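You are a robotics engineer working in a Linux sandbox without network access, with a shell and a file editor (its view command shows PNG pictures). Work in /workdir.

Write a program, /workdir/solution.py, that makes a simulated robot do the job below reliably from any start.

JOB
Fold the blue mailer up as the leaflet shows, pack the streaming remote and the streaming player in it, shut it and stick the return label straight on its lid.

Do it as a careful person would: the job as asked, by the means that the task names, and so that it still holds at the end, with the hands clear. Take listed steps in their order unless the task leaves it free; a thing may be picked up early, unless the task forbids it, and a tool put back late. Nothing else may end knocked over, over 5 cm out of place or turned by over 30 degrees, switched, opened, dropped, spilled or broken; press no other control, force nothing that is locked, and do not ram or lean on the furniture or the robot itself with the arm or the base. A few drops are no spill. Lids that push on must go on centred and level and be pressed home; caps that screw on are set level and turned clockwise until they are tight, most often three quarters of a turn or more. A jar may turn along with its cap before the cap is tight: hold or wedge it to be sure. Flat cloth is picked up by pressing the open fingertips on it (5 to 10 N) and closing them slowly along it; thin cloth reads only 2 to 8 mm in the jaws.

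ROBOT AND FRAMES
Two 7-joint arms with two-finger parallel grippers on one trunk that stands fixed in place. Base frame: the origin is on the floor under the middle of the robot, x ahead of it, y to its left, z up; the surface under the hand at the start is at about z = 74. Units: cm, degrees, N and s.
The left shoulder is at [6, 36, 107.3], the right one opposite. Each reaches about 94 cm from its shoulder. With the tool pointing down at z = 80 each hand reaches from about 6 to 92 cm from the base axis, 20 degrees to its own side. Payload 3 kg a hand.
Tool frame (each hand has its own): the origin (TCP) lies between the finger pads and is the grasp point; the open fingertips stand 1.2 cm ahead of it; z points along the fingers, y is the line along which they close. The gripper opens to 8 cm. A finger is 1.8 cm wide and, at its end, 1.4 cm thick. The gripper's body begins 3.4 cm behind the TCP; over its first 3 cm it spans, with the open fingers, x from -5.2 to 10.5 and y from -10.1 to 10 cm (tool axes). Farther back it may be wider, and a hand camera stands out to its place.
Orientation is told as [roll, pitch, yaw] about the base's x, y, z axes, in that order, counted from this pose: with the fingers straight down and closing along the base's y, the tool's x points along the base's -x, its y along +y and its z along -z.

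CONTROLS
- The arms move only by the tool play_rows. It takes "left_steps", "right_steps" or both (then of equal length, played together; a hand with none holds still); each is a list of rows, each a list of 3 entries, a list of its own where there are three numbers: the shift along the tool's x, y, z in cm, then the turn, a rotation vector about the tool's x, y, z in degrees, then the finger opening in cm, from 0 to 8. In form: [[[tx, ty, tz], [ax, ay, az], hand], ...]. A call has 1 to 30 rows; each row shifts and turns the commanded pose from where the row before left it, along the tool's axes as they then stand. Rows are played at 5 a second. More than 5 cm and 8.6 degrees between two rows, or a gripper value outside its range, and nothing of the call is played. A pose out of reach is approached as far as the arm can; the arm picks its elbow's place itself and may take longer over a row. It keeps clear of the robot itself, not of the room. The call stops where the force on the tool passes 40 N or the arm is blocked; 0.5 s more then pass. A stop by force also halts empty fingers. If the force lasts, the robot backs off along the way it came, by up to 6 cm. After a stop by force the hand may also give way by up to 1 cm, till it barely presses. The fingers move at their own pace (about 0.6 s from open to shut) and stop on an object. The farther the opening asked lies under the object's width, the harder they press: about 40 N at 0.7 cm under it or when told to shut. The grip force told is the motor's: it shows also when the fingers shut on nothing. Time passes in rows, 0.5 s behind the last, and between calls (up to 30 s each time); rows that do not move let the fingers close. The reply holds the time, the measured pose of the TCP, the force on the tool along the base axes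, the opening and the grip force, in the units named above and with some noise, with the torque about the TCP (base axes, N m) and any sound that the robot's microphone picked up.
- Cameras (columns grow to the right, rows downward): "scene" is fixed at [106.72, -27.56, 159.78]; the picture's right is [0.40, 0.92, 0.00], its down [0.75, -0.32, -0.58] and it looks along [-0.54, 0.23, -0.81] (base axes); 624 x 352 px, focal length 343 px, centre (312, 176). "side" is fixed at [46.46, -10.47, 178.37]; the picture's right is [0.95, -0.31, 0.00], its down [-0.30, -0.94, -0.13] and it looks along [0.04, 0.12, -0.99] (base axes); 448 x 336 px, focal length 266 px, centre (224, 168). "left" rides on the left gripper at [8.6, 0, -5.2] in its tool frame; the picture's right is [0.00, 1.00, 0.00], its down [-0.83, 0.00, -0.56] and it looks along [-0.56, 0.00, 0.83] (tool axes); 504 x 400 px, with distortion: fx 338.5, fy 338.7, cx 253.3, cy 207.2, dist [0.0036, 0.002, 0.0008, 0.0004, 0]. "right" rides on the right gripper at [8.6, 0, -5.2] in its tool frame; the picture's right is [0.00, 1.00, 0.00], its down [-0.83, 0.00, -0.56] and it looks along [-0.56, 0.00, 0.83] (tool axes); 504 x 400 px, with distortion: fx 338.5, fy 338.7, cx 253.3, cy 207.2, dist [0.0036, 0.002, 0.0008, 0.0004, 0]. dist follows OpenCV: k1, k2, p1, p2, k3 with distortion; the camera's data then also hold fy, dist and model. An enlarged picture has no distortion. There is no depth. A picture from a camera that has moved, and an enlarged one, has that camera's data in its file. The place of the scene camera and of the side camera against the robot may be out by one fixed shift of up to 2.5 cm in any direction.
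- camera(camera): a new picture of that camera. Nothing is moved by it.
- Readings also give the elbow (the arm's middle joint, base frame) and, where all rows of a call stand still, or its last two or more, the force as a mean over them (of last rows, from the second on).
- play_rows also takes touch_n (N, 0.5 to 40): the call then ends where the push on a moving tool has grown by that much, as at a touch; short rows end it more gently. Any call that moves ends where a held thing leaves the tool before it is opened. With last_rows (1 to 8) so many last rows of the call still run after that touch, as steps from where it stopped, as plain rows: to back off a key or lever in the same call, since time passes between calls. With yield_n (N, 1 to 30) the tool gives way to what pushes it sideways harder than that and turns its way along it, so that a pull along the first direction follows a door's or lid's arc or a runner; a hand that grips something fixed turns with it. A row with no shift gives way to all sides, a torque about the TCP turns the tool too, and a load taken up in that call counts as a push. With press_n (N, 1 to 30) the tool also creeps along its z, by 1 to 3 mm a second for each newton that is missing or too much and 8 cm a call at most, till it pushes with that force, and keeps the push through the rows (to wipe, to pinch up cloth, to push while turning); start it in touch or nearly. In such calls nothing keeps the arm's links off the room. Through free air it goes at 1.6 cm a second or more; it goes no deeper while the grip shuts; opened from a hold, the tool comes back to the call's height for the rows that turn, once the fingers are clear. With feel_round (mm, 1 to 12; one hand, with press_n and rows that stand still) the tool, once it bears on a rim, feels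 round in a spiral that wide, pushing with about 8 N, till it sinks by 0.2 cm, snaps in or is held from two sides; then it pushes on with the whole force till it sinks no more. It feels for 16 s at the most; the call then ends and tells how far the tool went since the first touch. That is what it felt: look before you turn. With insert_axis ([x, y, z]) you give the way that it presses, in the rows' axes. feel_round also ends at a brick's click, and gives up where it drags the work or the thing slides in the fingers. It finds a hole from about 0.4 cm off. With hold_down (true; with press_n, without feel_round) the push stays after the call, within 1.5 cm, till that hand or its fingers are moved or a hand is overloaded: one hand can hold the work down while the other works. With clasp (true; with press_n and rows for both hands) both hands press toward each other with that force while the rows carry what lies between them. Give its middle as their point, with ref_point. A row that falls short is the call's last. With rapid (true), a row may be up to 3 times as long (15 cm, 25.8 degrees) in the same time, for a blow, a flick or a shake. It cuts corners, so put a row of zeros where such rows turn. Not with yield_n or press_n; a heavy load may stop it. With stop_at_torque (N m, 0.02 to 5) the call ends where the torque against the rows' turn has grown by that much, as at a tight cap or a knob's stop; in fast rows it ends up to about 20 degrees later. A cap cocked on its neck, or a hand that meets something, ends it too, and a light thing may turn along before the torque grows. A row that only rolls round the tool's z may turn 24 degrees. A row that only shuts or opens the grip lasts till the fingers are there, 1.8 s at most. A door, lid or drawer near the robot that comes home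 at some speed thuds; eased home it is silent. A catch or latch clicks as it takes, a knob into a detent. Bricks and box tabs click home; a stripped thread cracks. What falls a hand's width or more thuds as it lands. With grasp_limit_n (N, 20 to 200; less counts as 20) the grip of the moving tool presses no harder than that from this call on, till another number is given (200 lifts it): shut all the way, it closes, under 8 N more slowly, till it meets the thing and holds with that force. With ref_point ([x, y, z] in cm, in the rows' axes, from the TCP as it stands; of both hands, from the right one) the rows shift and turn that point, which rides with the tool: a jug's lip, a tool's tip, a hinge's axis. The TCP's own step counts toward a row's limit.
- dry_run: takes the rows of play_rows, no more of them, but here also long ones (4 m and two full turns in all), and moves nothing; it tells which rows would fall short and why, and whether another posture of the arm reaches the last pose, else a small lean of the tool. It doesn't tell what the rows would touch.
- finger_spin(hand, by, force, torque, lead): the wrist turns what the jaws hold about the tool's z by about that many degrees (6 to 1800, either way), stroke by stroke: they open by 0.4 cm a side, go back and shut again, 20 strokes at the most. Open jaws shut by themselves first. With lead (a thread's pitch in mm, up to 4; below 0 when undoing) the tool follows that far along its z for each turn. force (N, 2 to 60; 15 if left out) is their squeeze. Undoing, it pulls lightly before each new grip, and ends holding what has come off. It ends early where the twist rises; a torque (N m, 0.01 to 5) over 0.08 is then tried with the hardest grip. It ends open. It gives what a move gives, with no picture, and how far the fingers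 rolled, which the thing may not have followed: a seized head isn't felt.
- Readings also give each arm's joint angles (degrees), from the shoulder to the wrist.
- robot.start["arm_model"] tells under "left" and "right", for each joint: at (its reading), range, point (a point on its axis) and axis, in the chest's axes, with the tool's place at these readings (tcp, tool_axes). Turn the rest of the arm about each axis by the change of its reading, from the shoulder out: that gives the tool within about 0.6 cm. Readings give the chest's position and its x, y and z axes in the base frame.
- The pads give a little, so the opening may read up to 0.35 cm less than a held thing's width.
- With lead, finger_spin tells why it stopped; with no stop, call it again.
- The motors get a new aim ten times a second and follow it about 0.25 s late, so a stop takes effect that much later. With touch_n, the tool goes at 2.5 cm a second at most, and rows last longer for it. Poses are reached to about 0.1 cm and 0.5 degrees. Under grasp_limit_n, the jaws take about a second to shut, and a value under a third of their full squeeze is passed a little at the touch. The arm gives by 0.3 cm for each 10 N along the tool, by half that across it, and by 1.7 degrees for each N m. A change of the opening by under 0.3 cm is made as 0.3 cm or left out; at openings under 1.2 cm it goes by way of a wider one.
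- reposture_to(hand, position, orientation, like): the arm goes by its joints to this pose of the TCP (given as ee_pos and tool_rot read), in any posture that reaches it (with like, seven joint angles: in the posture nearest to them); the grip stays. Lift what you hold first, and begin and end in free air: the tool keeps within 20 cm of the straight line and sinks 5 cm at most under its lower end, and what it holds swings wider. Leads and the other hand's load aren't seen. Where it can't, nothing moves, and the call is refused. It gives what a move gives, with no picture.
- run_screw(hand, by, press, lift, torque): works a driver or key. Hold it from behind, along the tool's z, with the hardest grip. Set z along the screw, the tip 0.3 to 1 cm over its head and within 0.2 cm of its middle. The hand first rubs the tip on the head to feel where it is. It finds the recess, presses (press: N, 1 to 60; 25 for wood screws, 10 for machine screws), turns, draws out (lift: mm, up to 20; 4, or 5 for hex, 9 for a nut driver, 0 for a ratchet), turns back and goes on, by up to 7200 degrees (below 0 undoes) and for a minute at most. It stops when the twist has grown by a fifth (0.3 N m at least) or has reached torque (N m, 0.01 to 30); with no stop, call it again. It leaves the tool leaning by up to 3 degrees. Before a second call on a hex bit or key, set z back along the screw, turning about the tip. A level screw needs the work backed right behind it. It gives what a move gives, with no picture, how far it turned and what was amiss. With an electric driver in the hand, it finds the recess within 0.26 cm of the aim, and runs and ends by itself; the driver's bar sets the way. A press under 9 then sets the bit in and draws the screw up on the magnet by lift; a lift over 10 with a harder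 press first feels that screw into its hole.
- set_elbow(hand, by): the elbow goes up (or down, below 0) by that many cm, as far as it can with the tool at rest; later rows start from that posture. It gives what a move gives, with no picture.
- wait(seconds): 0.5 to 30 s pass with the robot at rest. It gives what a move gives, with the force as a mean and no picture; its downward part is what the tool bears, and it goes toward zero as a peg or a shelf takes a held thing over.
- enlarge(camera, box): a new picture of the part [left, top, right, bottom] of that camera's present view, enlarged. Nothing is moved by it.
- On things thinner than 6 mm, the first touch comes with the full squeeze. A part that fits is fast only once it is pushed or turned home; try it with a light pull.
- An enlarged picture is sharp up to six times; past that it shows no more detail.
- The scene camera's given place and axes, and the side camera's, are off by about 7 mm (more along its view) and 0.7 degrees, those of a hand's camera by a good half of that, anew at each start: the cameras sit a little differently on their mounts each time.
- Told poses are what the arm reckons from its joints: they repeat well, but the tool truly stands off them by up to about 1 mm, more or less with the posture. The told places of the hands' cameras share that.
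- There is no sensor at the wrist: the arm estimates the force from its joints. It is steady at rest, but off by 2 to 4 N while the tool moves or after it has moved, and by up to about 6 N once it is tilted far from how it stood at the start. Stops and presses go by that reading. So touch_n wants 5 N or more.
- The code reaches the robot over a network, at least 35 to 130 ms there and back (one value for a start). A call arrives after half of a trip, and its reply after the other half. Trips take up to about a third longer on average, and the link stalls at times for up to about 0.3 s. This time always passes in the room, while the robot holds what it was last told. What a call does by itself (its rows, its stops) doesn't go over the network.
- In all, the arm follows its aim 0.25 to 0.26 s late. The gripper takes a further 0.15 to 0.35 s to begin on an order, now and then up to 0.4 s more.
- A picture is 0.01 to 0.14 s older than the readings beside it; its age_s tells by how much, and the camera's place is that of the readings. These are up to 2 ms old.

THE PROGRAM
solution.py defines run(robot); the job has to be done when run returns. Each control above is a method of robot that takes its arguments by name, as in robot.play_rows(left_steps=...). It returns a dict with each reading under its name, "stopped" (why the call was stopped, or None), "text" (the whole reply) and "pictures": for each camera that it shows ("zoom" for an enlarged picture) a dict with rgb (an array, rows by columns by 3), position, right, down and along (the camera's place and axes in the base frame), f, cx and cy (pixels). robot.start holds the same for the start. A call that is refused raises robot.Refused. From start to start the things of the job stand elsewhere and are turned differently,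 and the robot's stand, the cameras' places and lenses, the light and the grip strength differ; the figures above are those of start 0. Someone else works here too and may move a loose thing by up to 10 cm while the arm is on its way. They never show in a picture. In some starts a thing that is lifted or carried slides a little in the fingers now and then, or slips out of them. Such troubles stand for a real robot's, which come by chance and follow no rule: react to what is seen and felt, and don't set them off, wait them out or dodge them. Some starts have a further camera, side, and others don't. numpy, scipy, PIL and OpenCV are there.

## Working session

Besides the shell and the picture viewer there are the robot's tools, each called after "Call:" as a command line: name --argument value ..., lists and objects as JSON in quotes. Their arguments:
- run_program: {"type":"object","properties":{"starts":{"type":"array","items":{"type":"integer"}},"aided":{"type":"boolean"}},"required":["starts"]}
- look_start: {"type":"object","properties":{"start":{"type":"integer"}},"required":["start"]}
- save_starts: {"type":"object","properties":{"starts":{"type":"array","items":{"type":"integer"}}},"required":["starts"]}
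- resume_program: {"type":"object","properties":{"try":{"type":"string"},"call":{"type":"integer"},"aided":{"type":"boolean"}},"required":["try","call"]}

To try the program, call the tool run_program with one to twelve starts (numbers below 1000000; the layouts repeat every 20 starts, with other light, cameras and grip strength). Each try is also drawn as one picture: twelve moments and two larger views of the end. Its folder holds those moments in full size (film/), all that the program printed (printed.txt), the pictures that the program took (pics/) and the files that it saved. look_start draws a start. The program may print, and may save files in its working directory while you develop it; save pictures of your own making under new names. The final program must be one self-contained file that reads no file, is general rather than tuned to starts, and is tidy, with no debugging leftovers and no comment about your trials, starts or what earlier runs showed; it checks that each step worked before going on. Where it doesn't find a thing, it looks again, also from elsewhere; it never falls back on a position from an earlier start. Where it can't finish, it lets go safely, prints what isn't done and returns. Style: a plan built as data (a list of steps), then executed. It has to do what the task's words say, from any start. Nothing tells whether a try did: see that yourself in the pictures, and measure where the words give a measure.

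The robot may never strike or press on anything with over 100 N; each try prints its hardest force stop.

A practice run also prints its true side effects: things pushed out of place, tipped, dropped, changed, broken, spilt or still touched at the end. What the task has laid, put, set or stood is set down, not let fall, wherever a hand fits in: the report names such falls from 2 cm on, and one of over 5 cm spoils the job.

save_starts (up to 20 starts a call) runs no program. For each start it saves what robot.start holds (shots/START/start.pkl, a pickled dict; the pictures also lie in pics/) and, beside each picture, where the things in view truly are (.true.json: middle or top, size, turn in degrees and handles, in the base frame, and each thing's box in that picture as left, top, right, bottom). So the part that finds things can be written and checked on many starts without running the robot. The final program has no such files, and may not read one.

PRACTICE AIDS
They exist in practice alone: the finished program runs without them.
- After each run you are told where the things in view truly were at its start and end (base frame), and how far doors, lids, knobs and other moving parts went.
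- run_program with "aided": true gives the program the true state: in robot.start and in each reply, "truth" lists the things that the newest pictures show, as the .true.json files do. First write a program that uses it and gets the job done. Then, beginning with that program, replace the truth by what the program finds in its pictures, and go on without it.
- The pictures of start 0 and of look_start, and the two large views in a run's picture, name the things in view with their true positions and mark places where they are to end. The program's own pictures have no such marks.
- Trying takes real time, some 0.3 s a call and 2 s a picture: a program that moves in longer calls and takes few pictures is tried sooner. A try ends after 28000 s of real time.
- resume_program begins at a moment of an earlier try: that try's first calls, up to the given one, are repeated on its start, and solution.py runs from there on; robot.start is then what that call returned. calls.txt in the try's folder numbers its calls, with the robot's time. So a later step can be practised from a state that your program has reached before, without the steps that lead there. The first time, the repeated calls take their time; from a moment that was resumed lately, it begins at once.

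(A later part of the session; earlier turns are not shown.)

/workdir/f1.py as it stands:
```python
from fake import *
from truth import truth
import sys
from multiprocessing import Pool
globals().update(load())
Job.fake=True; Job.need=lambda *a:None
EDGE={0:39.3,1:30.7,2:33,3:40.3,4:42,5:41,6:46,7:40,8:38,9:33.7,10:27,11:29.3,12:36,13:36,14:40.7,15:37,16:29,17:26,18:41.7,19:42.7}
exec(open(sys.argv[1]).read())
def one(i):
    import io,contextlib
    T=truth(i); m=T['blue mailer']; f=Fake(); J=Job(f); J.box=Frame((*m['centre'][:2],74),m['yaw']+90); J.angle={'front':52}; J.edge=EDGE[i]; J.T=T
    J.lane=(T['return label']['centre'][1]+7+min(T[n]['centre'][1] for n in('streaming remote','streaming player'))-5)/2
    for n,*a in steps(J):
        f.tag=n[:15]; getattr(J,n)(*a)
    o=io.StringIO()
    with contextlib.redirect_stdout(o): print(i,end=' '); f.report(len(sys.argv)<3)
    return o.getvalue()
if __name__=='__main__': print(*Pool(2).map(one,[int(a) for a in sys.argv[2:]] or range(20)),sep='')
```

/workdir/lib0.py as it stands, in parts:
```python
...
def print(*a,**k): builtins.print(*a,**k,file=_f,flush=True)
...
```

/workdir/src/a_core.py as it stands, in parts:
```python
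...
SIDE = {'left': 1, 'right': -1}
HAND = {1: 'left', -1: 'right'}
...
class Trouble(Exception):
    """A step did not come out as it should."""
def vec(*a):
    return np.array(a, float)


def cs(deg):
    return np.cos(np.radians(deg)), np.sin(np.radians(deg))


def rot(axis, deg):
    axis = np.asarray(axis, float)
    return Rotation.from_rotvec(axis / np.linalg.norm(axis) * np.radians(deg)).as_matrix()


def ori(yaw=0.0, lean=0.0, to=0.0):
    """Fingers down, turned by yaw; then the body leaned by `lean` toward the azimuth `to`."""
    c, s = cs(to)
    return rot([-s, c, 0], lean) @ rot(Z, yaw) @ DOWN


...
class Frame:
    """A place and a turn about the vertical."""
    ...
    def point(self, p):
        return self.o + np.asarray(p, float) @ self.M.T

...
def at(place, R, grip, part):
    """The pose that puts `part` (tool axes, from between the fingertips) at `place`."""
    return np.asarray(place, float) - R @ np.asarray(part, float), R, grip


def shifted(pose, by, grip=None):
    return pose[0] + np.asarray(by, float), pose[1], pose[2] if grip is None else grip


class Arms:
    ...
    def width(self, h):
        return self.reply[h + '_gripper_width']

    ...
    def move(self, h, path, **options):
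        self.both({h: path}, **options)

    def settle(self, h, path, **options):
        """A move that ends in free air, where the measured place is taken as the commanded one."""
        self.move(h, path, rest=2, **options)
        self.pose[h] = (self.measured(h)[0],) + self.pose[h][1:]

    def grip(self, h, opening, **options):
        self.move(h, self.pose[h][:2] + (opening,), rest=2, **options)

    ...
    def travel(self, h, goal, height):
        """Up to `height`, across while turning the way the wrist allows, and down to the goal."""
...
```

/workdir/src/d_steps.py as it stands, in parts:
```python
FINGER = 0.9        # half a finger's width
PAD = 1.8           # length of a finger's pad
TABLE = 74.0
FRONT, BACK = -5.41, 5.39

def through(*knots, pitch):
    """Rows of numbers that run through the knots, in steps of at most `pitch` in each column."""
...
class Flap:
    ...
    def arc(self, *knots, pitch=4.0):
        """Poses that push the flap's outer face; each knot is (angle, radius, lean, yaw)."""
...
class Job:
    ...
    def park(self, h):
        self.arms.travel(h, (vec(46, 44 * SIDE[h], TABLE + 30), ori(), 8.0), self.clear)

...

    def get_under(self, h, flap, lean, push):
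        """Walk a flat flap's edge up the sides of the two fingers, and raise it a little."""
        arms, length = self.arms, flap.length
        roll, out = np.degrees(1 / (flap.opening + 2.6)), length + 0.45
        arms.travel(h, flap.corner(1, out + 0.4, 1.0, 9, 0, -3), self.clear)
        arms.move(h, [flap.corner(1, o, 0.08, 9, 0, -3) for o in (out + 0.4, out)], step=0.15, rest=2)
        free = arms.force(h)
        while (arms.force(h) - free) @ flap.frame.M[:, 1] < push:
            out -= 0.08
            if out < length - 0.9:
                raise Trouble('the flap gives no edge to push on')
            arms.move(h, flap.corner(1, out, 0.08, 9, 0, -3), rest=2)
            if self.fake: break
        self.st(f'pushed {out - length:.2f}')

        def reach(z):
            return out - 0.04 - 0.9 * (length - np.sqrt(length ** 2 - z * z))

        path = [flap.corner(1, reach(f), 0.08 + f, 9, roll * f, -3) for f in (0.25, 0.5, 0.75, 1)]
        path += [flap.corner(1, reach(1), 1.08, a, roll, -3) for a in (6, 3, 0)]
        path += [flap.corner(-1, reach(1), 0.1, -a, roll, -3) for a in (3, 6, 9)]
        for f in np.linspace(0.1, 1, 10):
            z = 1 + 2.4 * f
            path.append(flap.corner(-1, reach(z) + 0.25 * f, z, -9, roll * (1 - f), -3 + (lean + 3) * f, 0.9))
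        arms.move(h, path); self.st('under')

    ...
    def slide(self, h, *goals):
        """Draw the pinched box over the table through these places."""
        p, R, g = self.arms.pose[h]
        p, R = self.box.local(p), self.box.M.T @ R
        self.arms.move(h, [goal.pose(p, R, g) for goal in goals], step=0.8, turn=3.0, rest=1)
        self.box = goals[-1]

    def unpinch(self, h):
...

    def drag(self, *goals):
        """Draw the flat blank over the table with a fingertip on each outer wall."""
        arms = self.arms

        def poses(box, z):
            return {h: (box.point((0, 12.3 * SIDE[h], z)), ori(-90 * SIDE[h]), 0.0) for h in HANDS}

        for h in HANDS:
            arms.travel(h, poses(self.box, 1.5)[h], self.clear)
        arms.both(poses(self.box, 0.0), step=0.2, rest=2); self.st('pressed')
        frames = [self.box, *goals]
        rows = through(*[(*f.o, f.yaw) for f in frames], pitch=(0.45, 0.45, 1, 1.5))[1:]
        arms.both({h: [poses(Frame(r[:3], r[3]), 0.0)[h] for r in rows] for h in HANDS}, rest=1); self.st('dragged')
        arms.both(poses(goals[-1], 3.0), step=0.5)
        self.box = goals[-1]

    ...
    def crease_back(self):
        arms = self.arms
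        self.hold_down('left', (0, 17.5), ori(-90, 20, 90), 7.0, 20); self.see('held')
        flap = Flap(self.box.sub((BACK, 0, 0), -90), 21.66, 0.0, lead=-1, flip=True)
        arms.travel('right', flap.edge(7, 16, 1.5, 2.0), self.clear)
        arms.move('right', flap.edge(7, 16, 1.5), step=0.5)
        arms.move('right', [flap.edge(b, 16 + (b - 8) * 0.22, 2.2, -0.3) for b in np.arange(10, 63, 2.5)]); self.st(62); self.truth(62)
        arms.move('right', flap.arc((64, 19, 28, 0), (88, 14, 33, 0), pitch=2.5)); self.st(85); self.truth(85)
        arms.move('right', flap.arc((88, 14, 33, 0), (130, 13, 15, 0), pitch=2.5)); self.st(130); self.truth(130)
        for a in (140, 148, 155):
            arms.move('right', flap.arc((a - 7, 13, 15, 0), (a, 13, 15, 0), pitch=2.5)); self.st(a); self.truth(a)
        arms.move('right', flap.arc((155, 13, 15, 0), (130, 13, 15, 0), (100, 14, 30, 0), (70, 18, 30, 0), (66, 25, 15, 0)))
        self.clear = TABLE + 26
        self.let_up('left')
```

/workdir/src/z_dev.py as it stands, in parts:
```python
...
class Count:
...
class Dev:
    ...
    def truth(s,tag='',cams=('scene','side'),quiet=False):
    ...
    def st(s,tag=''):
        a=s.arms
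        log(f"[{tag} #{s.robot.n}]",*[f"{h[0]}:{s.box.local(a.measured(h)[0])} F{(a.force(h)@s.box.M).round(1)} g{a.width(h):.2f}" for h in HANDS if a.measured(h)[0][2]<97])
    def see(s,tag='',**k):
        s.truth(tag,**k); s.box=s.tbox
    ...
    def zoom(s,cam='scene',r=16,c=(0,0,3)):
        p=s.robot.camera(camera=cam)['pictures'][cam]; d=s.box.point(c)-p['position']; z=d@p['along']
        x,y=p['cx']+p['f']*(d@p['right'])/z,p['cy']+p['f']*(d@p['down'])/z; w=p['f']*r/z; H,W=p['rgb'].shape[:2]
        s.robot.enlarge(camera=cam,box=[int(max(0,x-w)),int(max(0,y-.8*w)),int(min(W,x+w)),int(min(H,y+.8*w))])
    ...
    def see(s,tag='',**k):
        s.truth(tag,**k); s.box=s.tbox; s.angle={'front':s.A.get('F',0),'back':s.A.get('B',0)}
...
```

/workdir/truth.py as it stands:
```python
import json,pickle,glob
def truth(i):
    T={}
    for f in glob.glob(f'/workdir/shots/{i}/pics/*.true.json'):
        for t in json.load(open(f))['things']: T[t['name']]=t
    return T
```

```bash
cd /workdir; ./lg
```

```text
/workdir/runs/041_start12
  <start #2> B=10 F=53 lid=2 | box [43.06 -9.32] -1.0 z 75.1 tilt 10
  <held #7> B=11 F=53 lid=2 | box [43.01 -9.41] -1.1 z 74.2 tilt 0
[62 #10] l:[ 0.04 17.49  0.61] F[-0.7  3.4 17.6] g7.08 r:[14.89  0.08 16.99] F[ 1.9  0.9 -2.1] g0.00
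  <62 #12> B=54 F=53 lid=14 tuck=3 | box [42.9  -9.46] -1.4 z 74.2 tilt 0
[85 #13] l:[ 0.04 17.49  0.61] F[-4.1  4.3 22.2] g7.08 r:[ 6.78  0.13 13.81] F[0.1 2.7 2.8] g0.00
  <85 #15> B=46 F=53 lid=64 | box [42.9 -9.5] -1.2 z 74.1 tilt 0
[130 #16] l:[ 0.04 17.49  0.61] F[-2.5  3.5 18.7] g7.08 r:[-1.96  0.08 10.06] F[ 2.5 -0.5  2.1] g0.00
  <130 #18> B=76 F=53 lid=81 | box [42.91 -9.51] -1.1 z 74.2 tilt 0
[140 #19] l:[ 0.04 17.49  0.61] F[-3.3  4.  19. ] g7.08 r:[-3.61  0.05  8.46] F[3.2 0.7 1.9] g0.00
  <140 #21> B=86 F=53 lid=81 | box [42.9 -9.5] -1.2 z 74.2 tilt 0
[148 #22] l:[ 0.04 17.49  0.61] F[-3.2  3.6 19.1] g7.08 r:[-4.71  0.09  6.98] F[1.2 0.7 0.4] g0.00
  <148 #24> B=94 F=53 lid=83 | box [42.9 -9.5] -1.2 z 74.2 tilt 0
[155 #25] l:[ 0.04 17.48  0.61] F[-3.4  4.1 20. ] g7.08 r:[-5.43  0.08  5.65] F[2.4 1.9 2.2] g0.00
  <155 #27> B=101 F=52 lid=84 | box [42.9 -9.5] -1.2 z 74.2 tilt 0
  <back 2 #32> B=50 F=52 lid=47 | box [42.9  -9.46] -1.4 z 74.2 tilt 0
  <end #35> B=50 F=52 lid=47 | box [42.9  -9.46] -1.4 z 74.2 tilt 0
```

```bash
cd /workdir; python3 - <<'E'
s=open('src/d_steps.py').read()
s=s.replace("flap.arc((64, 19, 28, 0), (88, 14, 33, 0), pitch=2.5)); self.st(85); self.truth(85)","flap.arc((64, 19.3, 28, 0), (100, 18.6, 30, 0), pitch=2.5)); self.st(100); self.truth(100)")
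s=s.replace("(88, 14, 33, 0), (130","(100, 18.6, 30, 0), (112, 13, 30, 0), (130")
s=s.replace("(100, 14, 30, 0), (70, 18, 30, 0), (66, 25, 15, 0)","(112, 13, 30, 0), (95, 19, 30, 0), (66, 19.5, 28, 0), (62, 25, 15, 0)")
open('src/d_steps.py','w').write(s)
E
./mk
```

```text
(no output)
```

Call:
resume_program --try "040_start12" --call 55 --aided true

```text
start 12: the program ran to its end; ended at 146 s after 37 calls; force stops 0; side effects: none; picture: runs/042_start12/film.png
truly, at the start (base frame, cm): blue mailer middle [55.3, -5.3, 74.1], turned -87.0 degrees; streaming remote middle [47.3, 25.4, 74.8], turned -68.0 degrees; blue mailer inside top [55.7, -5.3, 74.3], turned -87.0 degrees; streaming player middle [65.1, 24.0, 74.8], turned -109.0 degrees; return label middle [59.4, -44.0, 81.5], turned -78.0 degrees; blue mailer right inner wall middle [56.2, -24.1, 74.1], turned to 0.0 degrees (shut 90.0, open 0.0); blue mailer right wall top middle [56.1, -20.9, 74.1], turned to 0.0 degrees (shut 90.0, open 0.0); blue mailer right outer wall middle [55.9, -17.6, 74.1], turned to -0.0 degrees (shut 90.0, open 0.0); blue mailer right front ear middle [47.7, -17.1, 74.1], turned to -0.0 degrees (shut 90.0, open 0.0); blue mailer right back ear middle [64.1, -16.3, 74.1], turned to 0.0 degrees (shut 90.0, open 0.0); label feeder middle [63.4, -43.1, 77.7], turned -78.0 degrees; blue mailer front wall middle [47.0, -5.8, 74.1], turned to 0.0 degrees (shut 90.0, open 0.0); blue mailer right lid wing middle [72.4, -14.8, 74.1], turned to 0.0 degrees (shut 90.0, open 0.0); blue mailer left inner wall middle [54.3, 13.5, 74.1], turned to 0.0 degrees (shut 90.0, open 0.0); blue mailer back wall middle [63.6, -4.9, 74.1], turned to -0.0 degrees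 (shut 90.0, open 0.0); blue mailer left wall top middle [54.5, 10.2, 74.1], turned to 0.0 degrees (shut 90.0, open 0.0)
truly, at the end (base frame, cm): blue mailer middle [42.8, -9.5, 74.2], turned -92.0 degrees; streaming remote middle [47.3, 25.4, 74.8], turned -68.0 degrees; blue mailer inside top [43.2, -9.5, 74.3], turned -92.0 degrees; streaming player middle [65.1, 24.0, 74.8], turned -109.0 degrees; return label middle [59.4, -44.0, 81.5], turned -78.0 degrees; blue mailer left inner wall middle [43.4, 9.4, 74.1], turned to 0.2 degrees (shut 90.0, open 0.0); blue mailer left wall top middle [43.3, 6.1, 74.2], turned to -0.2 degrees (shut 90.0, open 0.0); blue mailer left outer wall middle [43.2, 2.8, 74.2], turned to 0.0 degrees (shut 90.0, open 0.0); blue mailer left back ear middle [49.2, 1.7, 76.9], turned to -1.3 degrees (shut 90.0, open 0.0); blue mailer left front ear middle [36.0, 2.1, 76.4], turned to 0.0 degrees (shut 90.0, open 0.0); blue mailer left lid wing middle [50.2, 0.7, 85.2], turned to 0.0 degrees (shut 90.0, open 0.0); blue mailer back wall middle [48.9, -9.6, 77.0], turned to 77.5 degrees (shut 90.0, open 0.0); blue mailer front wall middle [35.7, -9.2, 76.5], turned to 52.6 degrees (shut 90.0, open 0.0); blue mailer lid middle [49.9, -9.7, 85.1], turned to 8.6 degrees (shut 90.0, open 0.0); blue mailer tuck flap middle [50.3, -9.7, 93.0], turned to 1.3 degrees (shut 90.0, open 0.0); blue mailer right lid wing middle [49.6, -20.0, 85.2], turned to 0.0 degrees (shut 90.0, open 0.0)
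truly, parts that move: blue mailer right inner wall turns from 90 (shut) to 0 (open) degrees: 0 at the start, 0 to 0 on the way, 0 at the end; blue mailer right wall top turns from 90 (shut) to 0 (open) degrees: 0 at the start, 0 to 0 on the way, 0 at the end; blue mailer right outer wall turns from 90 (shut) to 0 (open) degrees: -0 at the start, -0 to -0 on the way, 0 at the end; blue mailer right front ear turns from 90 (shut) to 0 (open) degrees: -0 at the start, -0 to -0 on the way, 0 at the end; blue mailer right back ear turns from 90 (shut) to 0 (open) degrees: 0 at the start, 0 to 0 on the way, 0 at the end; blue mailer front wall turns from 90 (shut) to 0 (open) degrees: 0 at the start, 0 to 52.6 on the way, 52.6 at the end; blue mailer right lid wing turns from 90 (shut) to 0 (open) degrees: 0 at the start, 0 to 0 on the way, 0 at the end; blue mailer left inner wall turns from 90 (shut) to 0 (open) degrees: 0 at the start, 0 to 0.3 on the way, 0.2 at the end
```

```bash
cd /workdir; ./lg
```

```text
/workdir/runs/042_start12
  <start #2> B=10 F=53 lid=2 | box [43.06 -9.32] -1.0 z 75.1 tilt 10
  <held #7> B=11 F=53 lid=2 | box [43.01 -9.38] -1.1 z 74.2 tilt 0
[62 #10] l:[ 0.1  17.46  0.58] F[-2.3  3.9 20.5] g7.08 r:[14.87  0.02 17.  ] F[ 2.1  1.5 -1.7] g0.00
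  <62 #12> B=53 F=53 lid=14 tuck=3 | box [42.9  -9.43] -1.4 z 74.2 tilt 0
[100 #13] l:[ 0.1  17.46  0.58] F[-1.9  4.  19.2] g7.08 r:[ 3.11  0.09 18.16] F[3.9 0.1 0.3] g0.00
  <100 #15> B=91 F=53 lid=13 tuck=3 | box [42.9  -9.43] -1.4 z 74.2 tilt 0
[130 #16] l:[ 0.1  17.46  0.58] F[-1.9  4.2 20.1] g7.08 r:[-1.97  0.08 10.07] F[0.5 0.5 1.4] g0.00
  <130 #18> B=124 F=53 lid=10 | box [42.9  -9.43] -1.4 z 74.2 tilt 0
[140 #19] l:[ 0.11 17.46  0.58] F[-2.2  4.  19.4] g7.08 r:[-3.59  0.06  8.44] F[ 2.4  0.3 -0.1] g0.00
  <140 #21> B=134 F=53 lid=10 | box [42.9  -9.43] -1.4 z 74.2 tilt 0
[148 #22] l:[ 0.11 17.45  0.58] F[-1.7  3.4 19.3] g7.08 r:[-4.58  0.1   7.06] F[3.6 1.4 1.2] g0.00
  <148 #24> B=138 F=53 LBE=-4 lid=17 | box [42.81 -9.46] -1.7 z 74.2 tilt 0
[155 #25] l:[ 0.11 17.44  0.58] F[-1.8  3.5 19.8] g7.08 r:[-5.34  0.08  5.75] F[3.6 2.  0.4] g0.00
  <155 #27> B=141 F=53 LBE=-9 lid=24 | box [42.81 -9.46] -1.7 z 74.2 tilt 0
  <back 2 #32> B=78 F=53 lid=9 | box [42.81 -9.46] -1.7 z 74.2 tilt 0
  <end #35> B=78 F=53 lid=9 | box [42.81 -9.46] -1.7 z 74.2 tilt 0
```

```bash
cd /workdir; python3 - <<'E'
s=open('src/d_steps.py').read()
# shorter back crease
i=s.index("        for a in (140, 148, 155):"); j=s.index("        self.clear = TABLE + 26")
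s=s[:i]+"""        arms.move('right', flap.arc((130, 13, 15, 0), (149, 13, 15, 0), pitch=2.5)); self.st(149); self.truth(149)
        arms.move('right', flap.arc((149, 13, 15, 0), (130, 13, 15, 0), (112, 13, 30, 0), (95, 19, 30, 0), (66, 19.5, 28, 0), (62, 25, 15, 0)))
"""+s[j:]
i=s.index('    def get_under'); j=s.index('    def drag')
s=s[:i]+'''    def on_side(self, s, tip, R, opening):
        """A pose given for the box's left side, mirrored if s is -1."""
        mirror = np.diag([1.0, s, 1.0])
        return self.box.pose(mirror @ tip, mirror @ R @ mirror, opening)

    def astride_front(self, s, angle, opening=0.0):
        """The hand at the end s of the front wall, with the wall standing at `angle`."""
        fold = rot(Y, angle - 90)
        return self.on_side(s, vec(FRONT, 5.4, 0.15) + 3.6 * fold @ Z, fold @ ori(-90, 28, 90), opening)

    def pinch_front(self, s):
        """Take the front wall by its faces."""
        arms, h = self.arms, HAND[s]
        self.held = float(np.clip(self.angle['front'], 60, 90))
        pose = self.astride_front(s, self.held, 3.5)
        arms.travel(h, shifted(pose, -4.5 * pose[1][:, 2]), self.clear)
        arms.settle(h, pose, step=1.0)
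        arms.move(h, pose[:2] + (1.5,))
        arms.grip(h, 0.0)
        if not 0.1 < arms.width(h) < 0.6 and not self.fake:
            raise Trouble('the front wall is not between the fingers')
        self.holder = s

    def lean_front(self, angle):
        rows = through((self.held,), (angle,), pitch=4)
        self.arms.move(HAND[self.holder], [self.astride_front(self.holder, a) for a, in rows], rest=1)
        self.held = angle

    def slide(self, *goals):
        """Draw the pinched box over the table through these places."""
        path = []
        for row in through(*[(*f.o, f.yaw) for f in (self.box, *goals)], pitch=(0.7, 0.7, 1, 2.5))[1:]:
            self.box = Frame(row[:3], row[3])
            path.append(self.astride_front(self.holder, self.held))
        self.arms.move(HAND[self.holder], path, rest=1)

    def unpinch(self):
        arms, h = self.arms, HAND[self.holder]
        arms.move(h, [arms.pose[h][:2] + (g,) for g in (1, 2, 3, 3.5)], rest=2)
        arms.settle(h, shifted(arms.pose[h], -5 * arms.pose[h][1][:, 2]), step=1.5)
        self.holder = None

'''+s[j:]
s+='''
    def fold_back_ear(self, s):
        """Turn the ear in with the rear pad, passing under the lid's wing."""
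        wall = rot(Y, 90 - self.angle['back'])

        def pose(angle, radius, yaw, lean, opening, z):
            c, n = cs(angle)
            place = vec(BACK, 9, 0.15) + wall @ vec(0.15 * c - radius * n, radius * c + 0.15 * n, z)
            return self.on_side(s, *at(place, ori(yaw - 90, lean, yaw + 90), opening, (0, opening / 2, 0)))

        arms, h = self.arms, HAND[s]
        start = pose(-22, 4.4, 0, 25, 8, 1.4)
        arms.travel(h, shifted(start, self.box.M @ vec(0, 3.5 * s, 5)), self.clear)
        arms.move(h, [shifted(start, self.box.M @ vec(0, 2 * s, 0)), start], step=1.0); self.st('at')
        knots = (-22, 4.4, 0, 25, 8, 1.4), (0, 3.9, 0, 25, 8, 1.2), (25, 4, 32, 20, 8, 1.2), (50, 4, 60, 9, 7, 1.2), (75, 4, 78, 7, 5, 1.2), (100, 4, 82, 7, 3, 1.4), (125, 4.6, 85, 7, 2.5, 1.6)
        for k in range(6):
            arms.move(h, [pose(*r) for r in through(*knots[k:k + 2], pitch=(5, 1, 6, 5, 1, 1))]); self.st(knots[k + 1][0]); self.truth()
        arms.move(h, [pose(*r) for r in through(knots[-1], (90, 4, 82, 7, 3, 3), (90, 4, 82, 7, 3, 7), pitch=(8, 1, 6, 5, 1, 1))])

    def fold_front_ear(self, s):
        """Turn the ear in with the shut fingers."""
        wall = rot(Y, self.held - 90)

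        def pose(angle, z):
            c, n = cs(angle)
            off = 0.15 + 1.4 * abs(c) + FINGER * abs(n)
            place = vec(FRONT, 9, 0.15) + wall @ vec(3.5 * n - off * c, 3.5 * c + off * n, z)
            return self.on_side(s, place, wall @ ori(-90, 12, 90), 0.0)

        arms, h = self.arms, HAND[s]
        arms.travel(h, pose(-20, 8), self.clear)
        arms.move(h, pose(-20, 2.2), step=1.0)
        for a, b in ((-20, 90), (90, 145)):
            arms.move(h, [pose(*r) for r in through((a, 2.2), (b, 2.2), pitch=(5, 1))]); self.st(b); self.truth()
        arms.move(h, [pose(*r) for r in through((145, 2.2), (70, 2.2), (50, 4), (50, 8), pitch=(8, 1))])

    def raise_side(self, s):
        """Roll the box so that the side flap leaves the table, get a pad under it and stand it up."""
        arms, h, holder = self.arms, HAND[s], HAND[-s]
        level, pivot = arms.pose[holder], self.box.point((0, -SIDE_FOLD * s, 0))
        turns = [rot(self.box.M[:, 0], s * a) for a in np.linspace(0, 7, 8)]
        rolled = [(pivot + R @ (level[0] - pivot), R @ level[1], 0.0) for R in turns]

        def pose(angle, radius, lean, opening):
            c, n = cs(angle)
            place = vec(-0.3, SIDE_FOLD + radius * c + 0.15 * n, 0.15 + radius * n - 0.15 * c)
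            return self.on_side(s, *at(place, ori(0, lean, 90), opening, (0, opening / 2, -PAD)))

        arms.move(holder, rolled, rest=1); self.st('rolled'); self.truth('rolled')
        start = pose(15, 11.6, 38, 8)
        out = self.box.M @ vec(0, 2.5 * s, 0)
        arms.travel(h, shifted(start, out + 3 * Z), self.clear)
        arms.move(h, [shifted(start, out - 0.4 * Z), shifted(start, -0.4 * Z), pose(19, 11.3, 38, 8)], step=0.5); self.st('under')
        arms.move(holder, rolled[::-1], rest=1); self.st('level'); self.truth('level')
        knots = (19, 11.3, 38, 8), (45, 10.3, 32, 6), (70, 10, 18, 4), (100, 10, 5, 3)
        for k in range(3):
            arms.move(h, [pose(*r) for r in through(*knots[k:k + 2], pitch=(3, 1, 5, 1))]); self.st(knots[k + 1][0]); self.truth()
        arms.move(h, [pose(*r) for r in through(knots[3], knots[2], (40, 11, 25, 7), (40, 17, 25, 7), pitch=(5, 1.5, 5, 1))])

    def roll_side(self, s):
        """Stand the side flap up again, roll its inner wall over the ears and squeeze it home."""
        arms, h = self.arms, HAND[s]

        def pose(outer, inner, radius, lean):
            (a, b), (c, n), (cos, sin) = cs(outer), cs(outer + inner), cs(lean)
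            half = cs(outer + inner / 2)
            top = vec(SIDE_FOLD + 5.91 * a + 0.66 * half[0], 0.15 + 5.91 * b + 0.66 * half[1])
            v, z = top + radius * vec(c, n) + (0.15 + 1.4 * max(0, n * cos + c * sin)) * vec(n, -c)
            opening = 5.2 if inner < 85 else min(5.2, (SIDE_FOLD + 0.15 - v) / cos)
            return self.on_side(s, *at((-0.6, v, z), rot(Y, -8) @ ori(0, lean, 90), opening, (0, -opening / 2, 0)))

        start = pose(28, 0, 5.5, 28)
        arms.travel(h, shifted(start, self.box.M @ vec(0, 2 * s, 5)), self.clear)
        knots = (28, 0, 5.5, 28), (60, 0, 4.2, 28), (90, 10, 3.8, 28), (90, 50, 3.6, 28), (90, 90, 3.6, 28), (90, 135, 3.6, 15), (90, 170, 3.6, 0), (90, 182, 3.6, 0)
        for k in range(7):
            arms.move(h, [pose(*r) for r in through(*knots[k:k + 2], pitch=(3, 4, 1, 3))], rest=2); self.st(knots[k + 1][:2]); self.truth()
        arms.grip(h, 0.6, grasp_limit_n=25); self.st('squeezed'); self.truth()
        arms.grip(h, 3.0)
        arms.settle(h, shifted(arms.pose[h], -6 * arms.pose[h][1][:, 2]), step=1.0, grasp_limit_n=200)
'''
s=s.replace("FRONT, BACK = -5.41, 5.39","FRONT, BACK, SIDE_FOLD = -5.41, 5.39, 9.33")
open('src/d_steps.py','w').write(s)
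E
cat > s2.py <<'E'
import os
def steps(J):
    J.box=Frame((float(os.environ.get('X',48)),J.lane,74),0); J.angle={'front':55,'back':76}; J.clear=100
    return [('pinch_front',1),('lean_front',80),('fold_back_ear',-1),('fold_front_ear',-1),('park','right'),('unpinch',),('park','left'),('pinch_front',-1),('lean_front',80),('fold_back_ear',1),('fold_front_ear',1),('lean_front',62),('raise_side',1),('lean_front',90),('roll_side',1),('park','left'),('unpinch',),('park','right'),('pinch_front',1),('lean_front',62),('raise_side',-1),('lean_front',90),('roll_side',-1)]
E
python3 f1.py s2.py 12; python3 f1.py s2.py | grep -o '!!.*' | sort | awk '{c[$1]++; if(c[$1]<=3) print} END{for(k in c) print k,c[k]}'
```

```text
12 !!pinch_front      gap 29.9 hand1/sh     err 6.5 margin   0 l6 own  -0 low  0.5 hand2
!!lean_front       gap 12.6 box/box      err 6.5 margin   0 l6 own  11 low  0.5 hand2
!!fold_back_ear    gap  1.3 hand1/hand2  err 0.1 margin  26 l6 own  18 low  2.8 cam
!!fold_front_ear   gap  5.7 hand2/hand1  err 0.1 margin   2 r4 own   8 low  4.7 hand2
  park             gap  5.4 hand2/box    err 0.1 margin  10 r4 own   6 low 12.7 cam
  unpinch          gap 35.5 hand2/base   err 0.0 margin  14 l6 own  11 low  4.7 cam
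!!raise_side       gap  4.0 hand2/hand2  err10.1 margin   0 l6 own   9 low  0.1 hand2
!!roll_side        gap  2.6 box/hand1    err 0.0 margin  21 r4 own  17 low  3.4 hand2

!!fold_back_ear    gap  1.3 hand1/hand2  err 0.0 margin  22 r6 own  18 low  2.8 cam
!!fold_back_ear    gap  1.3 hand1/hand2  err 0.0 margin  22 r6 own  18 low  2.8 cam
!!fold_back_ear    gap  1.3 hand1/hand2  err 0.0 margin  22 r6 own  18 low  2.8 cam
!!fold_front_ear   gap  3.9 hand2/bulge  err 0.1 margin   0 r4 own   8 low  4.7 hand2
!!fold_front_ear   gap  4.0 hand2/bulge  err 0.1 margin   0 r4 own   9 low  4.7 hand2
!!fold_front_ear   gap  4.1 hand2/bulge  err 0.1 margin   0 r4 own   9 low  4.7 hand2
!!lean_front       gap  2.8 bulge/bulge  err12.0 margin   0 l5 own   8 low  0.1 hand2
!!lean_front       gap 11.3 box/hand2    err13.2 margin   0 l6 own   8 low  1.0 hand2
!!lean_front       gap 11.3 box/hand2    err13.6 margin   0 l6 own   8 low  0.9 hand2
!!park             gap -5.1 box/bulge    err57.9 margin   0 l1 own  11 low 11.2 hand2
!!pinch_front      gap 10.8 hand2/sh     err45.3 margin   0 l1 own   4 low  0.1 hand2
!!pinch_front      gap 26.7 hand1/sh     err13.2 margin   0 l6 own   4 low  1.0 hand2
!!pinch_front      gap 27.2 hand1/sh     err13.6 margin   0 l6 own   4 low  0.9 hand2
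!!raise_side       gap  3.5 hand2/hand1  err11.3 margin   0 l6 own   8 low  0.4 hand2
!!raise_side       gap  3.6 hand2/hand1  err11.6 margin   0 l6 own   9 low  0.4 hand2
!!raise_side       gap  3.7 hand2/hand1  err11.8 margin   0 l6 own   9 low  0.3 hand2
!!roll_side        gap  2.6 box/hand1    err 0.0 margin  19 r4 own  18 low  3.4 hand2
!!roll_side        gap  2.6 box/hand1    err 0.0 margin  19 r4 own  18 low  3.4 hand2
!!roll_side        gap  2.6 box/hand1    err 0.0 margin  19 r4 own  18 low  3.4 hand2
!!unpinch          gap 25.1 elb/sh       err 7.3 margin   0 l6 own  11 low  3.3 hand2
!!lean_front 20
!!roll_side 20
!!fold_front_ear 8
!!park 1
!!raise_side 20
!!pinch_front 20
!!unpinch 1
!!fold_back_ear 20
```

```bash
cd /workdir; python3 - <<'E'
s=open('src/d_steps.py').read()
s=s.replace("vec(FRONT, 5.4, 0.15) + 3.6 * fold @ Z, fold @ ori(-90, 28, 90)","vec(FRONT, 6.0, 0.15) + 3.8 * fold @ Z, fold @ ori(-90, 29, 90)")
s=s.replace("np.clip(self.angle['front'], 60, 90)","np.clip(self.angle['front'], 73, 90)").replace("self.astride_front(s, self.held, 3.5)","self.astride_front(s, self.held, 5.0)")
s=s.replace("for g in (1, 2, 3, 3.5)]","for g in (1, 2, 3, 4, 5)]")
s=s.replace('''        def pose(angle, radius, yaw, lean, opening, z):''','''        def pose(angle, radius, yaw, lean, opening, z, tilt):''')
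s=s.replace("*at(place, ori(yaw - 90, lean, yaw + 90), opening","*at(place, rot(X, -tilt) @ ori(yaw - 90, lean, yaw + 90), opening")
i=s.index("        start = pose(-22, 4.4"); j=s.index("    def fold_front_ear")
s=s[:i]+'''        knots = ((-22, 4.4, 0, 25, 8, 1.4, 0), (0, 3.9, 0, 25, 8, 1.2, 0), (25, 4, 32, 20, 8, 1.2, 0), (50, 4, 60, 9, 6.5, 1.3, 0),
                 (75, 4, 78, 7, 3.5, 1.8, 10), (100, 4, 85, 7, 2, 2.3, 22), (122, 4.6, 88, 7, 1.8, 2.5, 26))
        start = pose(*knots[0])
        arms.travel(h, shifted(start, self.box.M @ vec(0, 3.5 * s, 5)), self.clear)
        arms.move(h, [shifted(start, self.box.M @ vec(0, 2 * s, 0)), start], step=1.0); self.st('at')
        for k in range(6):
            arms.move(h, [pose(*r) for r in through(*knots[k:k + 2], pitch=(5, 1, 6, 5, 1, 1, 4))]); self.st(knots[k + 1][0]); self.truth()
        arms.move(h, [pose(*r) for r in through(knots[-1], (85, 4, 85, 7, 3, 3, 20), (80, 4, 85, 7, 3, 7.5, 15), pitch=(8, 1, 6, 5, 1, 1, 4))])

'''+s[j:]
s=s.replace("(70, 10, 18, 4), (100, 10, 5, 3)","(70, 10, 20, 3.5), (96, 10, 10, 2.5)")
open('src/d_steps.py','w').write(s)
E
sed -i "s/('lean_front',62)/('lean_front',73)/g" s2.py
cat > f3 <<'E'
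#!/bin/bash
python3 f1.py $1 | python3 -c "
import sys,re,collections
D=collections.defaultdict(list); i=None
for l in sys.stdin:
    m=re.match(r'((?:\d+ )*)!!(\S+)\s+gap *(\S+) (\S+)\s+err *(\S+) margin *(\S+) (\S+)',l)
    if not m: continue
    if m[1]: i=m[1].split()[-1]
    D[m[2]].append((i,float(m[3]),m[4],float(m[5]),float(m[6]),m[7]))
for k,v in D.items():
    g=min(v,key=lambda a:a[1]); print(k,'| gap',g[1],g[2],'n',sum(a[1]<4 for a in v),'| err',[(a[0],a[3],a[5]) for a in v if a[3]>.3][:8])
"
E
chmod +x f3; X=54 ./f3 s2.py; echo; X=59 ./f3 s2.py
```

```text
park | gap 0.2 hand1/bulge n 19 | err [('6', 0.5, 'r4')]
roll_side | gap 3.2 hand1/box n 20 | err []
fold_back_ear | gap 4.3 w5/bulge n 0 | err []
fold_front_ear | gap 4.5 w5/bulge n 0 | err []

park | gap 0.7 hand1/bulge n 20 | err []
roll_side | gap 3.2 hand1/box n 20 | err []
```

```bash
cd /workdir; python3 - <<'E'
s=open('src/d_steps.py').read()
s=s.replace("""        return self.on_side(s, vec(FRONT, 6.0, 0.15) + 3.8 * fold @ Z, fold @ ori(-90, 29, 90), opening)""","""        return self.on_side(s, vec(FRONT, 3.1 + self.outward / 10, 0.15) + 3.8 * fold @ Z, fold @ ori(-90, self.outward, 90), opening)""")
s=s.replace("def pinch_front(self, s):","def pinch_front(self, s, outward=29):").replace("        self.held = float(np.clip","        self.outward = outward\n        self.held = float(np.clip")
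s=s.replace("""        self.arms.travel(h, (vec(46, 44 * SIDE[h], TABLE + 30), ori(), 8.0), self.clear)""","""        p, R, g = self.arms.pose[h]
        up = vec(p[0], p[1], max(p[2], self.clear))
        if p[1] * SIDE[h] < 25:
            self.arms.move(h, [(up, R, g), (up + 14 * SIDE[h] * Y, R, g)], step=4.0)
        self.arms.travel(h, (vec(46, 44 * SIDE[h], TABLE + 30), ori(), 8.0), self.clear)""")
open('src/d_steps.py','w').write(s)
E
X=54 ./f3 s2.py
cat > src/y_run.py <<'E'


def run(robot):
    robot=Count(robot)
    J=type('J',(Job,Dev),{})(robot); arms=J.arms
    J.see('start'); J.edge=36; J.clear=TABLE+13
    J.pinch_front(1,0); J.slide(Frame((54,-6.5,74),0)); J.unpinch(); J.see('slid')
    J.pinch_front(1); J.lean_front(80); J.see('pinched'); J.zoom()
    J.fold_back_ear(-1); J.see('back ear'); J.zoom()
    J.fold_front_ear(-1); J.park('right'); J.see('front ear'); J.zoom()
    J.unpinch(); J.park('left'); J.see('free'); J.zoom()
    J.pinch_front(-1); J.lean_front(80); J.see('pinched')
    J.fold_back_ear(1); J.see('back ear')
    J.fold_front_ear(1); J.see('front ear'); J.zoom()
    J.lean_front(73); J.raise_side(1); J.park('left'); J.see('left up'); J.zoom()
E
./mk; tail -7 runs/042_start12/calls.txt
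```

```text
park | gap 0.2 hand1/bulge n 19 | err [('6', 0.5, 'r4')]
roll_side | gap 3.2 hand1/box n 20 | err []
fold_back_ear | gap 4.3 w5/bulge n 0 | err []
fold_front_ear | gap 4.5 w5/bulge n 0 | err []
86 142.0 s camera
87 142.0 s camera
88 145.6 s play_rows
89 145.7 s camera
90 145.8 s camera
91 145.8 s camera
92 145.9 s enlarge
```

Call:
resume_program --try "042_start12" --call 88 --aided true

```text
start 12: the program ran to its end; ended at 316 s after 136 calls; force stops 0; side effects: rp box front is still touched; picture: runs/043_start12/film.png
truly, at the start (base frame, cm): blue mailer middle [55.3, -5.3, 74.1], turned -87.0 degrees; streaming remote middle [47.3, 25.4, 74.8], turned -68.0 degrees; blue mailer inside top [55.7, -5.3, 74.3], turned -87.0 degrees; streaming player middle [65.1, 24.0, 74.8], turned -109.0 degrees; return label middle [59.4, -44.0, 81.5], turned -78.0 degrees; blue mailer right inner wall middle [56.2, -24.1, 74.1], turned to 0.0 degrees (shut 90.0, open 0.0); blue mailer right wall top middle [56.1, -20.9, 74.1], turned to 0.0 degrees (shut 90.0, open 0.0); blue mailer right outer wall middle [55.9, -17.6, 74.1], turned to -0.0 degrees (shut 90.0, open 0.0); blue mailer right front ear middle [47.7, -17.1, 74.1], turned to -0.0 degrees (shut 90.0, open 0.0); blue mailer right back ear middle [64.1, -16.3, 74.1], turned to 0.0 degrees (shut 90.0, open 0.0); label feeder middle [63.4, -43.1, 77.7], turned -78.0 degrees; blue mailer front wall middle [47.0, -5.8, 74.1], turned to 0.0 degrees (shut 90.0, open 0.0); blue mailer right lid wing middle [72.4, -14.8, 74.1], turned to 0.0 degrees (shut 90.0, open 0.0); blue mailer left inner wall middle [54.3, 13.5, 74.1], turned to 0.0 degrees (shut 90.0, open 0.0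); blue mailer back wall middle [63.6, -4.9, 74.1], turned to -0.0 degrees (shut 90.0, open 0.0); blue mailer left wall top middle [54.5, 10.2, 74.1], turned to 0.0 degrees (shut 90.0, open 0.0)
truly, at the end (base frame, cm): blue mailer middle [55.9, -6.9, 74.1], turned -92.0 degrees; streaming remote middle [47.3, 25.4, 74.8], turned -68.0 degrees; blue mailer inside top [56.3, -6.9, 74.3], turned -92.0 degrees; streaming player middle [65.1, 24.0, 74.8], turned -109.0 degrees; return label middle [59.4, -44.0, 81.5], turned -78.0 degrees; blue mailer right front ear middle [51.5, -16.1, 77.5], turned to 81.0 degrees (shut 90.0, open 0.0); blue mailer front wall middle [49.6, -6.7, 76.9], turned to 72.1 degrees (shut 90.0, open 0.0); blue mailer right outer wall middle [55.4, -19.2, 74.2], turned to 0.9 degrees (shut 90.0, open 0.0); blue mailer right back ear middle [60.1, -17.1, 77.6], turned to 64.7 degrees (shut 90.0, open 0.0); blue mailer right wall top middle [55.3, -22.5, 74.2], turned to 0.1 degrees (shut 90.0, open 0.0); blue mailer right inner wall middle [55.2, -25.7, 74.3], turned to -0.0 degrees (shut 90.0, open 0.0); blue mailer back wall middle [62.5, -7.2, 76.9], turned to 65.6 degrees (shut 90.0, open 0.0); blue mailer left front ear middle [52.2, 2.7, 77.5], turned to 79.0 degrees (shut 90.0, open 0.0); blue mailer right lid wing middle [64.9, -17.6, 84.6], turned to 0.0 degrees (shut 90.0, open 0.0); blue mailer lid middle [65.3, -7.3, 84.5], turned to 7.1 degrees (shut 90.0, open 0.0); blue mailer left outer wall middle [56.3, 4.4, 76.3], turned to 47.3 degrees (shut 90.0, open 0.0)
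truly, parts that move: blue mailer right inner wall turns from 90 (shut) to 0 (open) degrees: 0 at the start, 0 to 0 on the way, -0 at the end; blue mailer right wall top turns from 90 (shut) to 0 (open) degrees: 0 at the start, 0 to 0.1 on the way, 0.1 at the end; blue mailer right outer wall turns from 90 (shut) to 0 (open) degrees: -0 at the start, -0 to 5.3 on the way, 0.9 at the end; blue mailer right front ear turns from 90 (shut) to 0 (open) degrees: -0 at the start, -0.3 to 156.2 on the way, 81 at the end; blue mailer right back ear turns from 90 (shut) to 0 (open) degrees: 0 at the start, -1.3 to 123.9 on the way, 64.7 at the end; blue mailer front wall turns from 90 (shut) to 0 (open) degrees: 0 at the start, 0 to 79.7 on the way, 72.1 at the end; blue mailer right lid wing turns from 90 (shut) to 0 (open) degrees: 0 at the start, 0 to 0 on the way, 0 at the end; blue mailer left inner wall turns from 90 (shut) to 0 (open) degrees: 0 at the start, 0 to 6.8 on the way, 1.4 at the end
```

```bash
cd /workdir; ./lg
```

```text
/workdir/runs/043_start12
  <start #2> B=78 F=53 lid=9 | box [42.81 -9.46] -1.7 z 74.2 tilt 0
  <slid #11> B=73 F=60 lid=8 | box [54.42 -6.66] -0.4 z 74.2 tilt 0
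  <pinched #18> B=71 F=79 lid=8 | box [54.62 -6.56] -0.4 z 74.1 tilt 0
[at #22] l:[-6.18  5.94  4.23] F[ 0.8 -3.7  7.8] g0.29 r:[  3.62 -13.09   0.93] F[ 0.8 -0.3 -1.1] g8.01
[0 #23] l:[-6.19  5.95  4.23] F[ 0.1 -2.8  8.8] g0.29 r:[  1.99 -12.97   1.26] F[ 1.8  0.5 -2.9] g8.01
  < #25> F=80 RBE=8 | box [54.6  -6.54] -0.6 z 74.2 tilt 0
[25 #26] l:[-6.17  6.02  4.21] F[ 0.9 -1.2  8.9] g0.29 r:[  0.9  -10.61   1.86] F[ 2.2 -0.9  1.7] g8.01
  < #28> B=80 F=80 RBE=27 | box [54.6  -6.46] -0.6 z 74.2 tilt 0
[50 #29] l:[-6.16  6.02  4.21] F[ 0.8 -0.1  8.8] g0.29 r:[ 1.41 -8.91  2.34] F[1.1 0.  0.2] g6.47
  < #31> B=78 F=80 RBE=52 lid=8 | box [54.62 -6.42] -0.2 z 74.2 tilt 0
[75 #32] l:[-6.17  6.03  4.21] F[-0.   0.1 10.2] g0.29 r:[ 2.02 -8.52  3.38] F[ 1.5  0.7 -2.3] g3.52
  < #34> B=74 F=80 RBE=74 lid=8 | box [54.62 -6.44] -0.4 z 74.1 tilt 0
[100 #35] l:[-6.16  6.02  4.2 ] F[ 1.1 -1.   7.8] g0.29 r:[ 2.38 -7.55  3.99] F[ 2.   0.9 -0.6] g1.98
  < #37> B=68 F=80 RBE=100 lid=8 | box [54.7  -6.42] -0.0 z 74.2 tilt 0
[122 #38] l:[-6.16  6.01  4.2 ] F[ 0.7 -0.5  8.7] g0.29 r:[ 2.39 -5.98  4.13] F[ 0.9  1.2 -0.7] g1.69
  < #40> B=68 F=80 RBE=124 lid=8 | box [54.7  -6.42] -0.0 z 74.1 tilt 0
  <back ear #43> B=66 F=80 RBE=65 lid=8 | box [54.62 -6.46] -0.4 z 74.2 tilt 0
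[90 #48] l:[-6.12  5.86  4.17] F[ 1.7 -0.9  6.4] g0.29 r:[ -2.32 -10.12   2.97] F[ 0.8  0.6 -1.3] g0.00
  < #50> B=67 F=80 RBE=65 RFE=89 | box [54.72 -6.42] 0.2 z 74.2 tilt 0
[145 #51] l:[-6.14  5.9   4.17] F[1.5 0.4 6.5] g0.29 r:[-2.42 -7.22  2.98] F[ 2.4 -0.8 -1.3] g0.00
  < #53> B=67 F=80 RBE=65 RFE=156 | box [54.7  -6.42] -0.0 z 74.1 tilt 0
  <front ear #58> B=67 F=80 RBE=65 RFE=81 lid=8 | box [54.61 -6.51] 0.0 z 74.2 tilt 0
  <free #66> RBE=65 RFE=81 | box [55.41 -6.64] -2.0 z 74.1 tilt 0
  <pinched #75> B=67 F=77 RBE=65 RFE=81 lid=7 | box [55.88 -6.68] -1.6 z 74.1 tilt 0
[at #77] l:[ 3.61 13.06  0.81] F[ 2.4 -1.3  1.8] g8.01 r:[-6.42 -5.98  4.37] F[2.8 0.8 8.8] g0.29
[0 #78] l:[ 2.07 12.95  1.21] F[ 2.7 -0.5  1.2] g8.01 r:[-6.42 -5.98  4.37] F[2.3 0.1 9.2] g0.29
  < #80> F=78 LBE=6 RBE=65 RFE=81 | box [55.68 -6.74] -1.5 z 74.1 tilt 0
[25 #81] l:[ 1.07 10.64  1.95] F[1.4 0.5 0.3] g8.01 r:[-6.43 -6.05  4.36] F[ 2.2 -0.6  9.1] g0.29
  < #83> B=78 F=78 LBE=23 RBE=65 RFE=81 | box [55.6  -6.76] -1.3 z 74.2 tilt 0
[50 #84] l:[1.52 9.01 2.6 ] F[ 0.9  0.4 -1. ] g6.53 r:[-6.44 -6.07  4.36] F[ 1.8 -0.7  9.5] g0.29
  < #86> B=77 F=78 LBE=48 RBE=65 RFE=81 | box [55.6 -6.8] -1.2 z 74.1 tilt 0
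[75 #87] l:[2.23 8.63 3.72] F[ 2.4 -1.5  0.5] g3.50 r:[-6.44 -6.06  4.36] F[ 2.7 -0.8  8.6] g0.29
  < #89> B=73 F=78 LBE=71 RBE=65 RFE=81 | box [55.62 -6.8 ] -1.4 z 74.1 tilt 0
[100 #90] l:[2.58 7.59 4.34] F[1.9 0.1 0.9] g2.00 r:[-6.43 -6.06  4.36] F[ 1.5 -2.1 11. ] g0.29
  < #92> B=68 F=78 LBE=100 RBE=65 RFE=81 lid=7 | box [55.62 -6.8 ] -1.7 z 74.1 tilt 0
[122 #93] l:[2.62 6.   4.5 ] F[ 0.7 -1.2  2.1] g1.69 r:[-6.43 -6.05  4.36] F[ 2.3 -0.6  9.4] g0.29
  < #95> B=67 F=78 LBE=126 RBE=65 RFE=81 lid=7 | box [55.64 -6.8 ] -1.7 z 74.1 tilt 0
  <back ear #98> B=66 F=78 LBE=66 RBE=65 RFE=81 lid=7 | box [55.62 -6.8 ] -1.7 z 74.1 tilt 0
[90 #101] l:[-2.33 10.09  2.97] F[1.7 0.3 1.1] g0.00 r:[-6.13 -5.9   4.35] F[2.6 0.7 8.7] g0.29
  < #103> F=78 LBE=66 LFE=88 RBE=65 RFE=81 | box [55.73 -6.83] -2.2 z 74.1 tilt 0
[145 #104] l:[-2.32  7.13  3.01] F[2.2 0.4 2.7] g0.00 r:[-6.15 -5.9   4.35] F[ 2.5 -0.   8.1] g0.29
  < #106> B=66 F=78 LBE=66 LFE=152 RBE=65 RFE=81 | box [55.72 -6.82] -2.1 z 74.1 tilt 0
  <front ear #109> B=66 F=79 LBE=66 LFE=79 RBE=65 RFE=81 | box [55.7 -6.8] -1.9 z 74.1 tilt 0
[rolled #113] l:[-5.42 12.55  8.28] F[1.6 0.2 0.9] g0.00 r:[-6.54 -6.36  4.53] F[0.3 6.2 8.4] g0.29
  <rolled #115> F=72 LBE=66 LFE=79 RBE=65 RFE=81 RO=5 | box [55.8  -6.89] -1.9 z 75.0 tilt 5
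[under #117] l:[-0.28 15.7   4.76] F[ 1.4 -1.   1.4] g8.01 r:[-6.52 -6.37  4.53] F[0.9 5.3 8. ] g0.29
[level #118] l:[-0.29 15.7   4.74] F[ 1.7 -0.8  0.8] g8.01 r:[-6.49 -6.03  4.21] F[-2.2 -0.1 10.6] g0.29
  <level #120> F=72 LBE=66 LFE=79 LI=5 LO=14 LT=6 RBE=65 RFE=81 | box [55.88 -6.93] -2.2 z 74.2 tilt 0
[45 #121] l:[-0.24 13.18  7.45] F[ 1.  -0.4  0.5] g5.98 r:[-6.49 -6.03  4.2 ] F[-2.7  0.1 11.4] g0.29
  < #123> F=72 LBE=66 LFE=79 LI=7 LO=39 LT=8 RBE=65 RFE=81 | box [55.88 -6.93] -2.2 z 74.1 tilt 0
[70 #124] l:[-0.31 10.61  8.45] F[0.4 0.2 0.1] g3.54 r:[-6.49 -6.03  4.19] F[-2.6  0.7 10.5] g0.29
  < #126> F=72 LBE=78 LFE=80 LI=4 LO=67 LT=5 RBE=65 RFE=81 | box [55.88 -6.93] -2.2 z 74.1 tilt 0
[96 #127] l:[-0.26  6.86  8.65] F[1.8 1.7 0.5] g2.42 r:[-6.49 -6.04  4.19] F[-2.3  0.3 10.6] g0.29
  < #129> F=72 LBE=103 LFE=107 LI=6 LO=95 LT=8 RBE=65 RFE=81 lid=7 | box [55.88 -6.93] -2.2 z 74.2 tilt 0
  <left up #134> B=66 F=72 LFE=79 LO=47 RBE=65 RFE=81 lid=7 | box [55.88 -6.92] -2.1 z 74.1 tilt 0
```

```bash
cd /workdir; tail -7 runs/043_start12/calls.txt | head -3
cat > src/y_run.py <<'E'


def run(robot):
    robot=Count(robot)
    J=type('J',(Job,Dev),{})(robot); arms=J.arms
    J.see('start'); J.edge=36; J.clear=TABLE+13
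    J.holder=-1; arms.pose['right']=arms.pose['right'][:2]+(0.,)
    J.unpinch(); J.park('right'); J.see('free')
    J.pinch_front(1); J.slide(Frame((55,-3,74),0)); J.see('pinched')
    J.raise_side(-1); J.see('right up'); J.zoom()
    J.lean_front(90); J.see('upright'); J.zoom()
    J.roll_side(-1); J.park('right'); J.see('rolled'); J.zoom(); J.zoom('side')
E
./mk
```

```text
218 311.8 s play_rows
219 313.3 s play_rows
220 316.1 s play_rows
```

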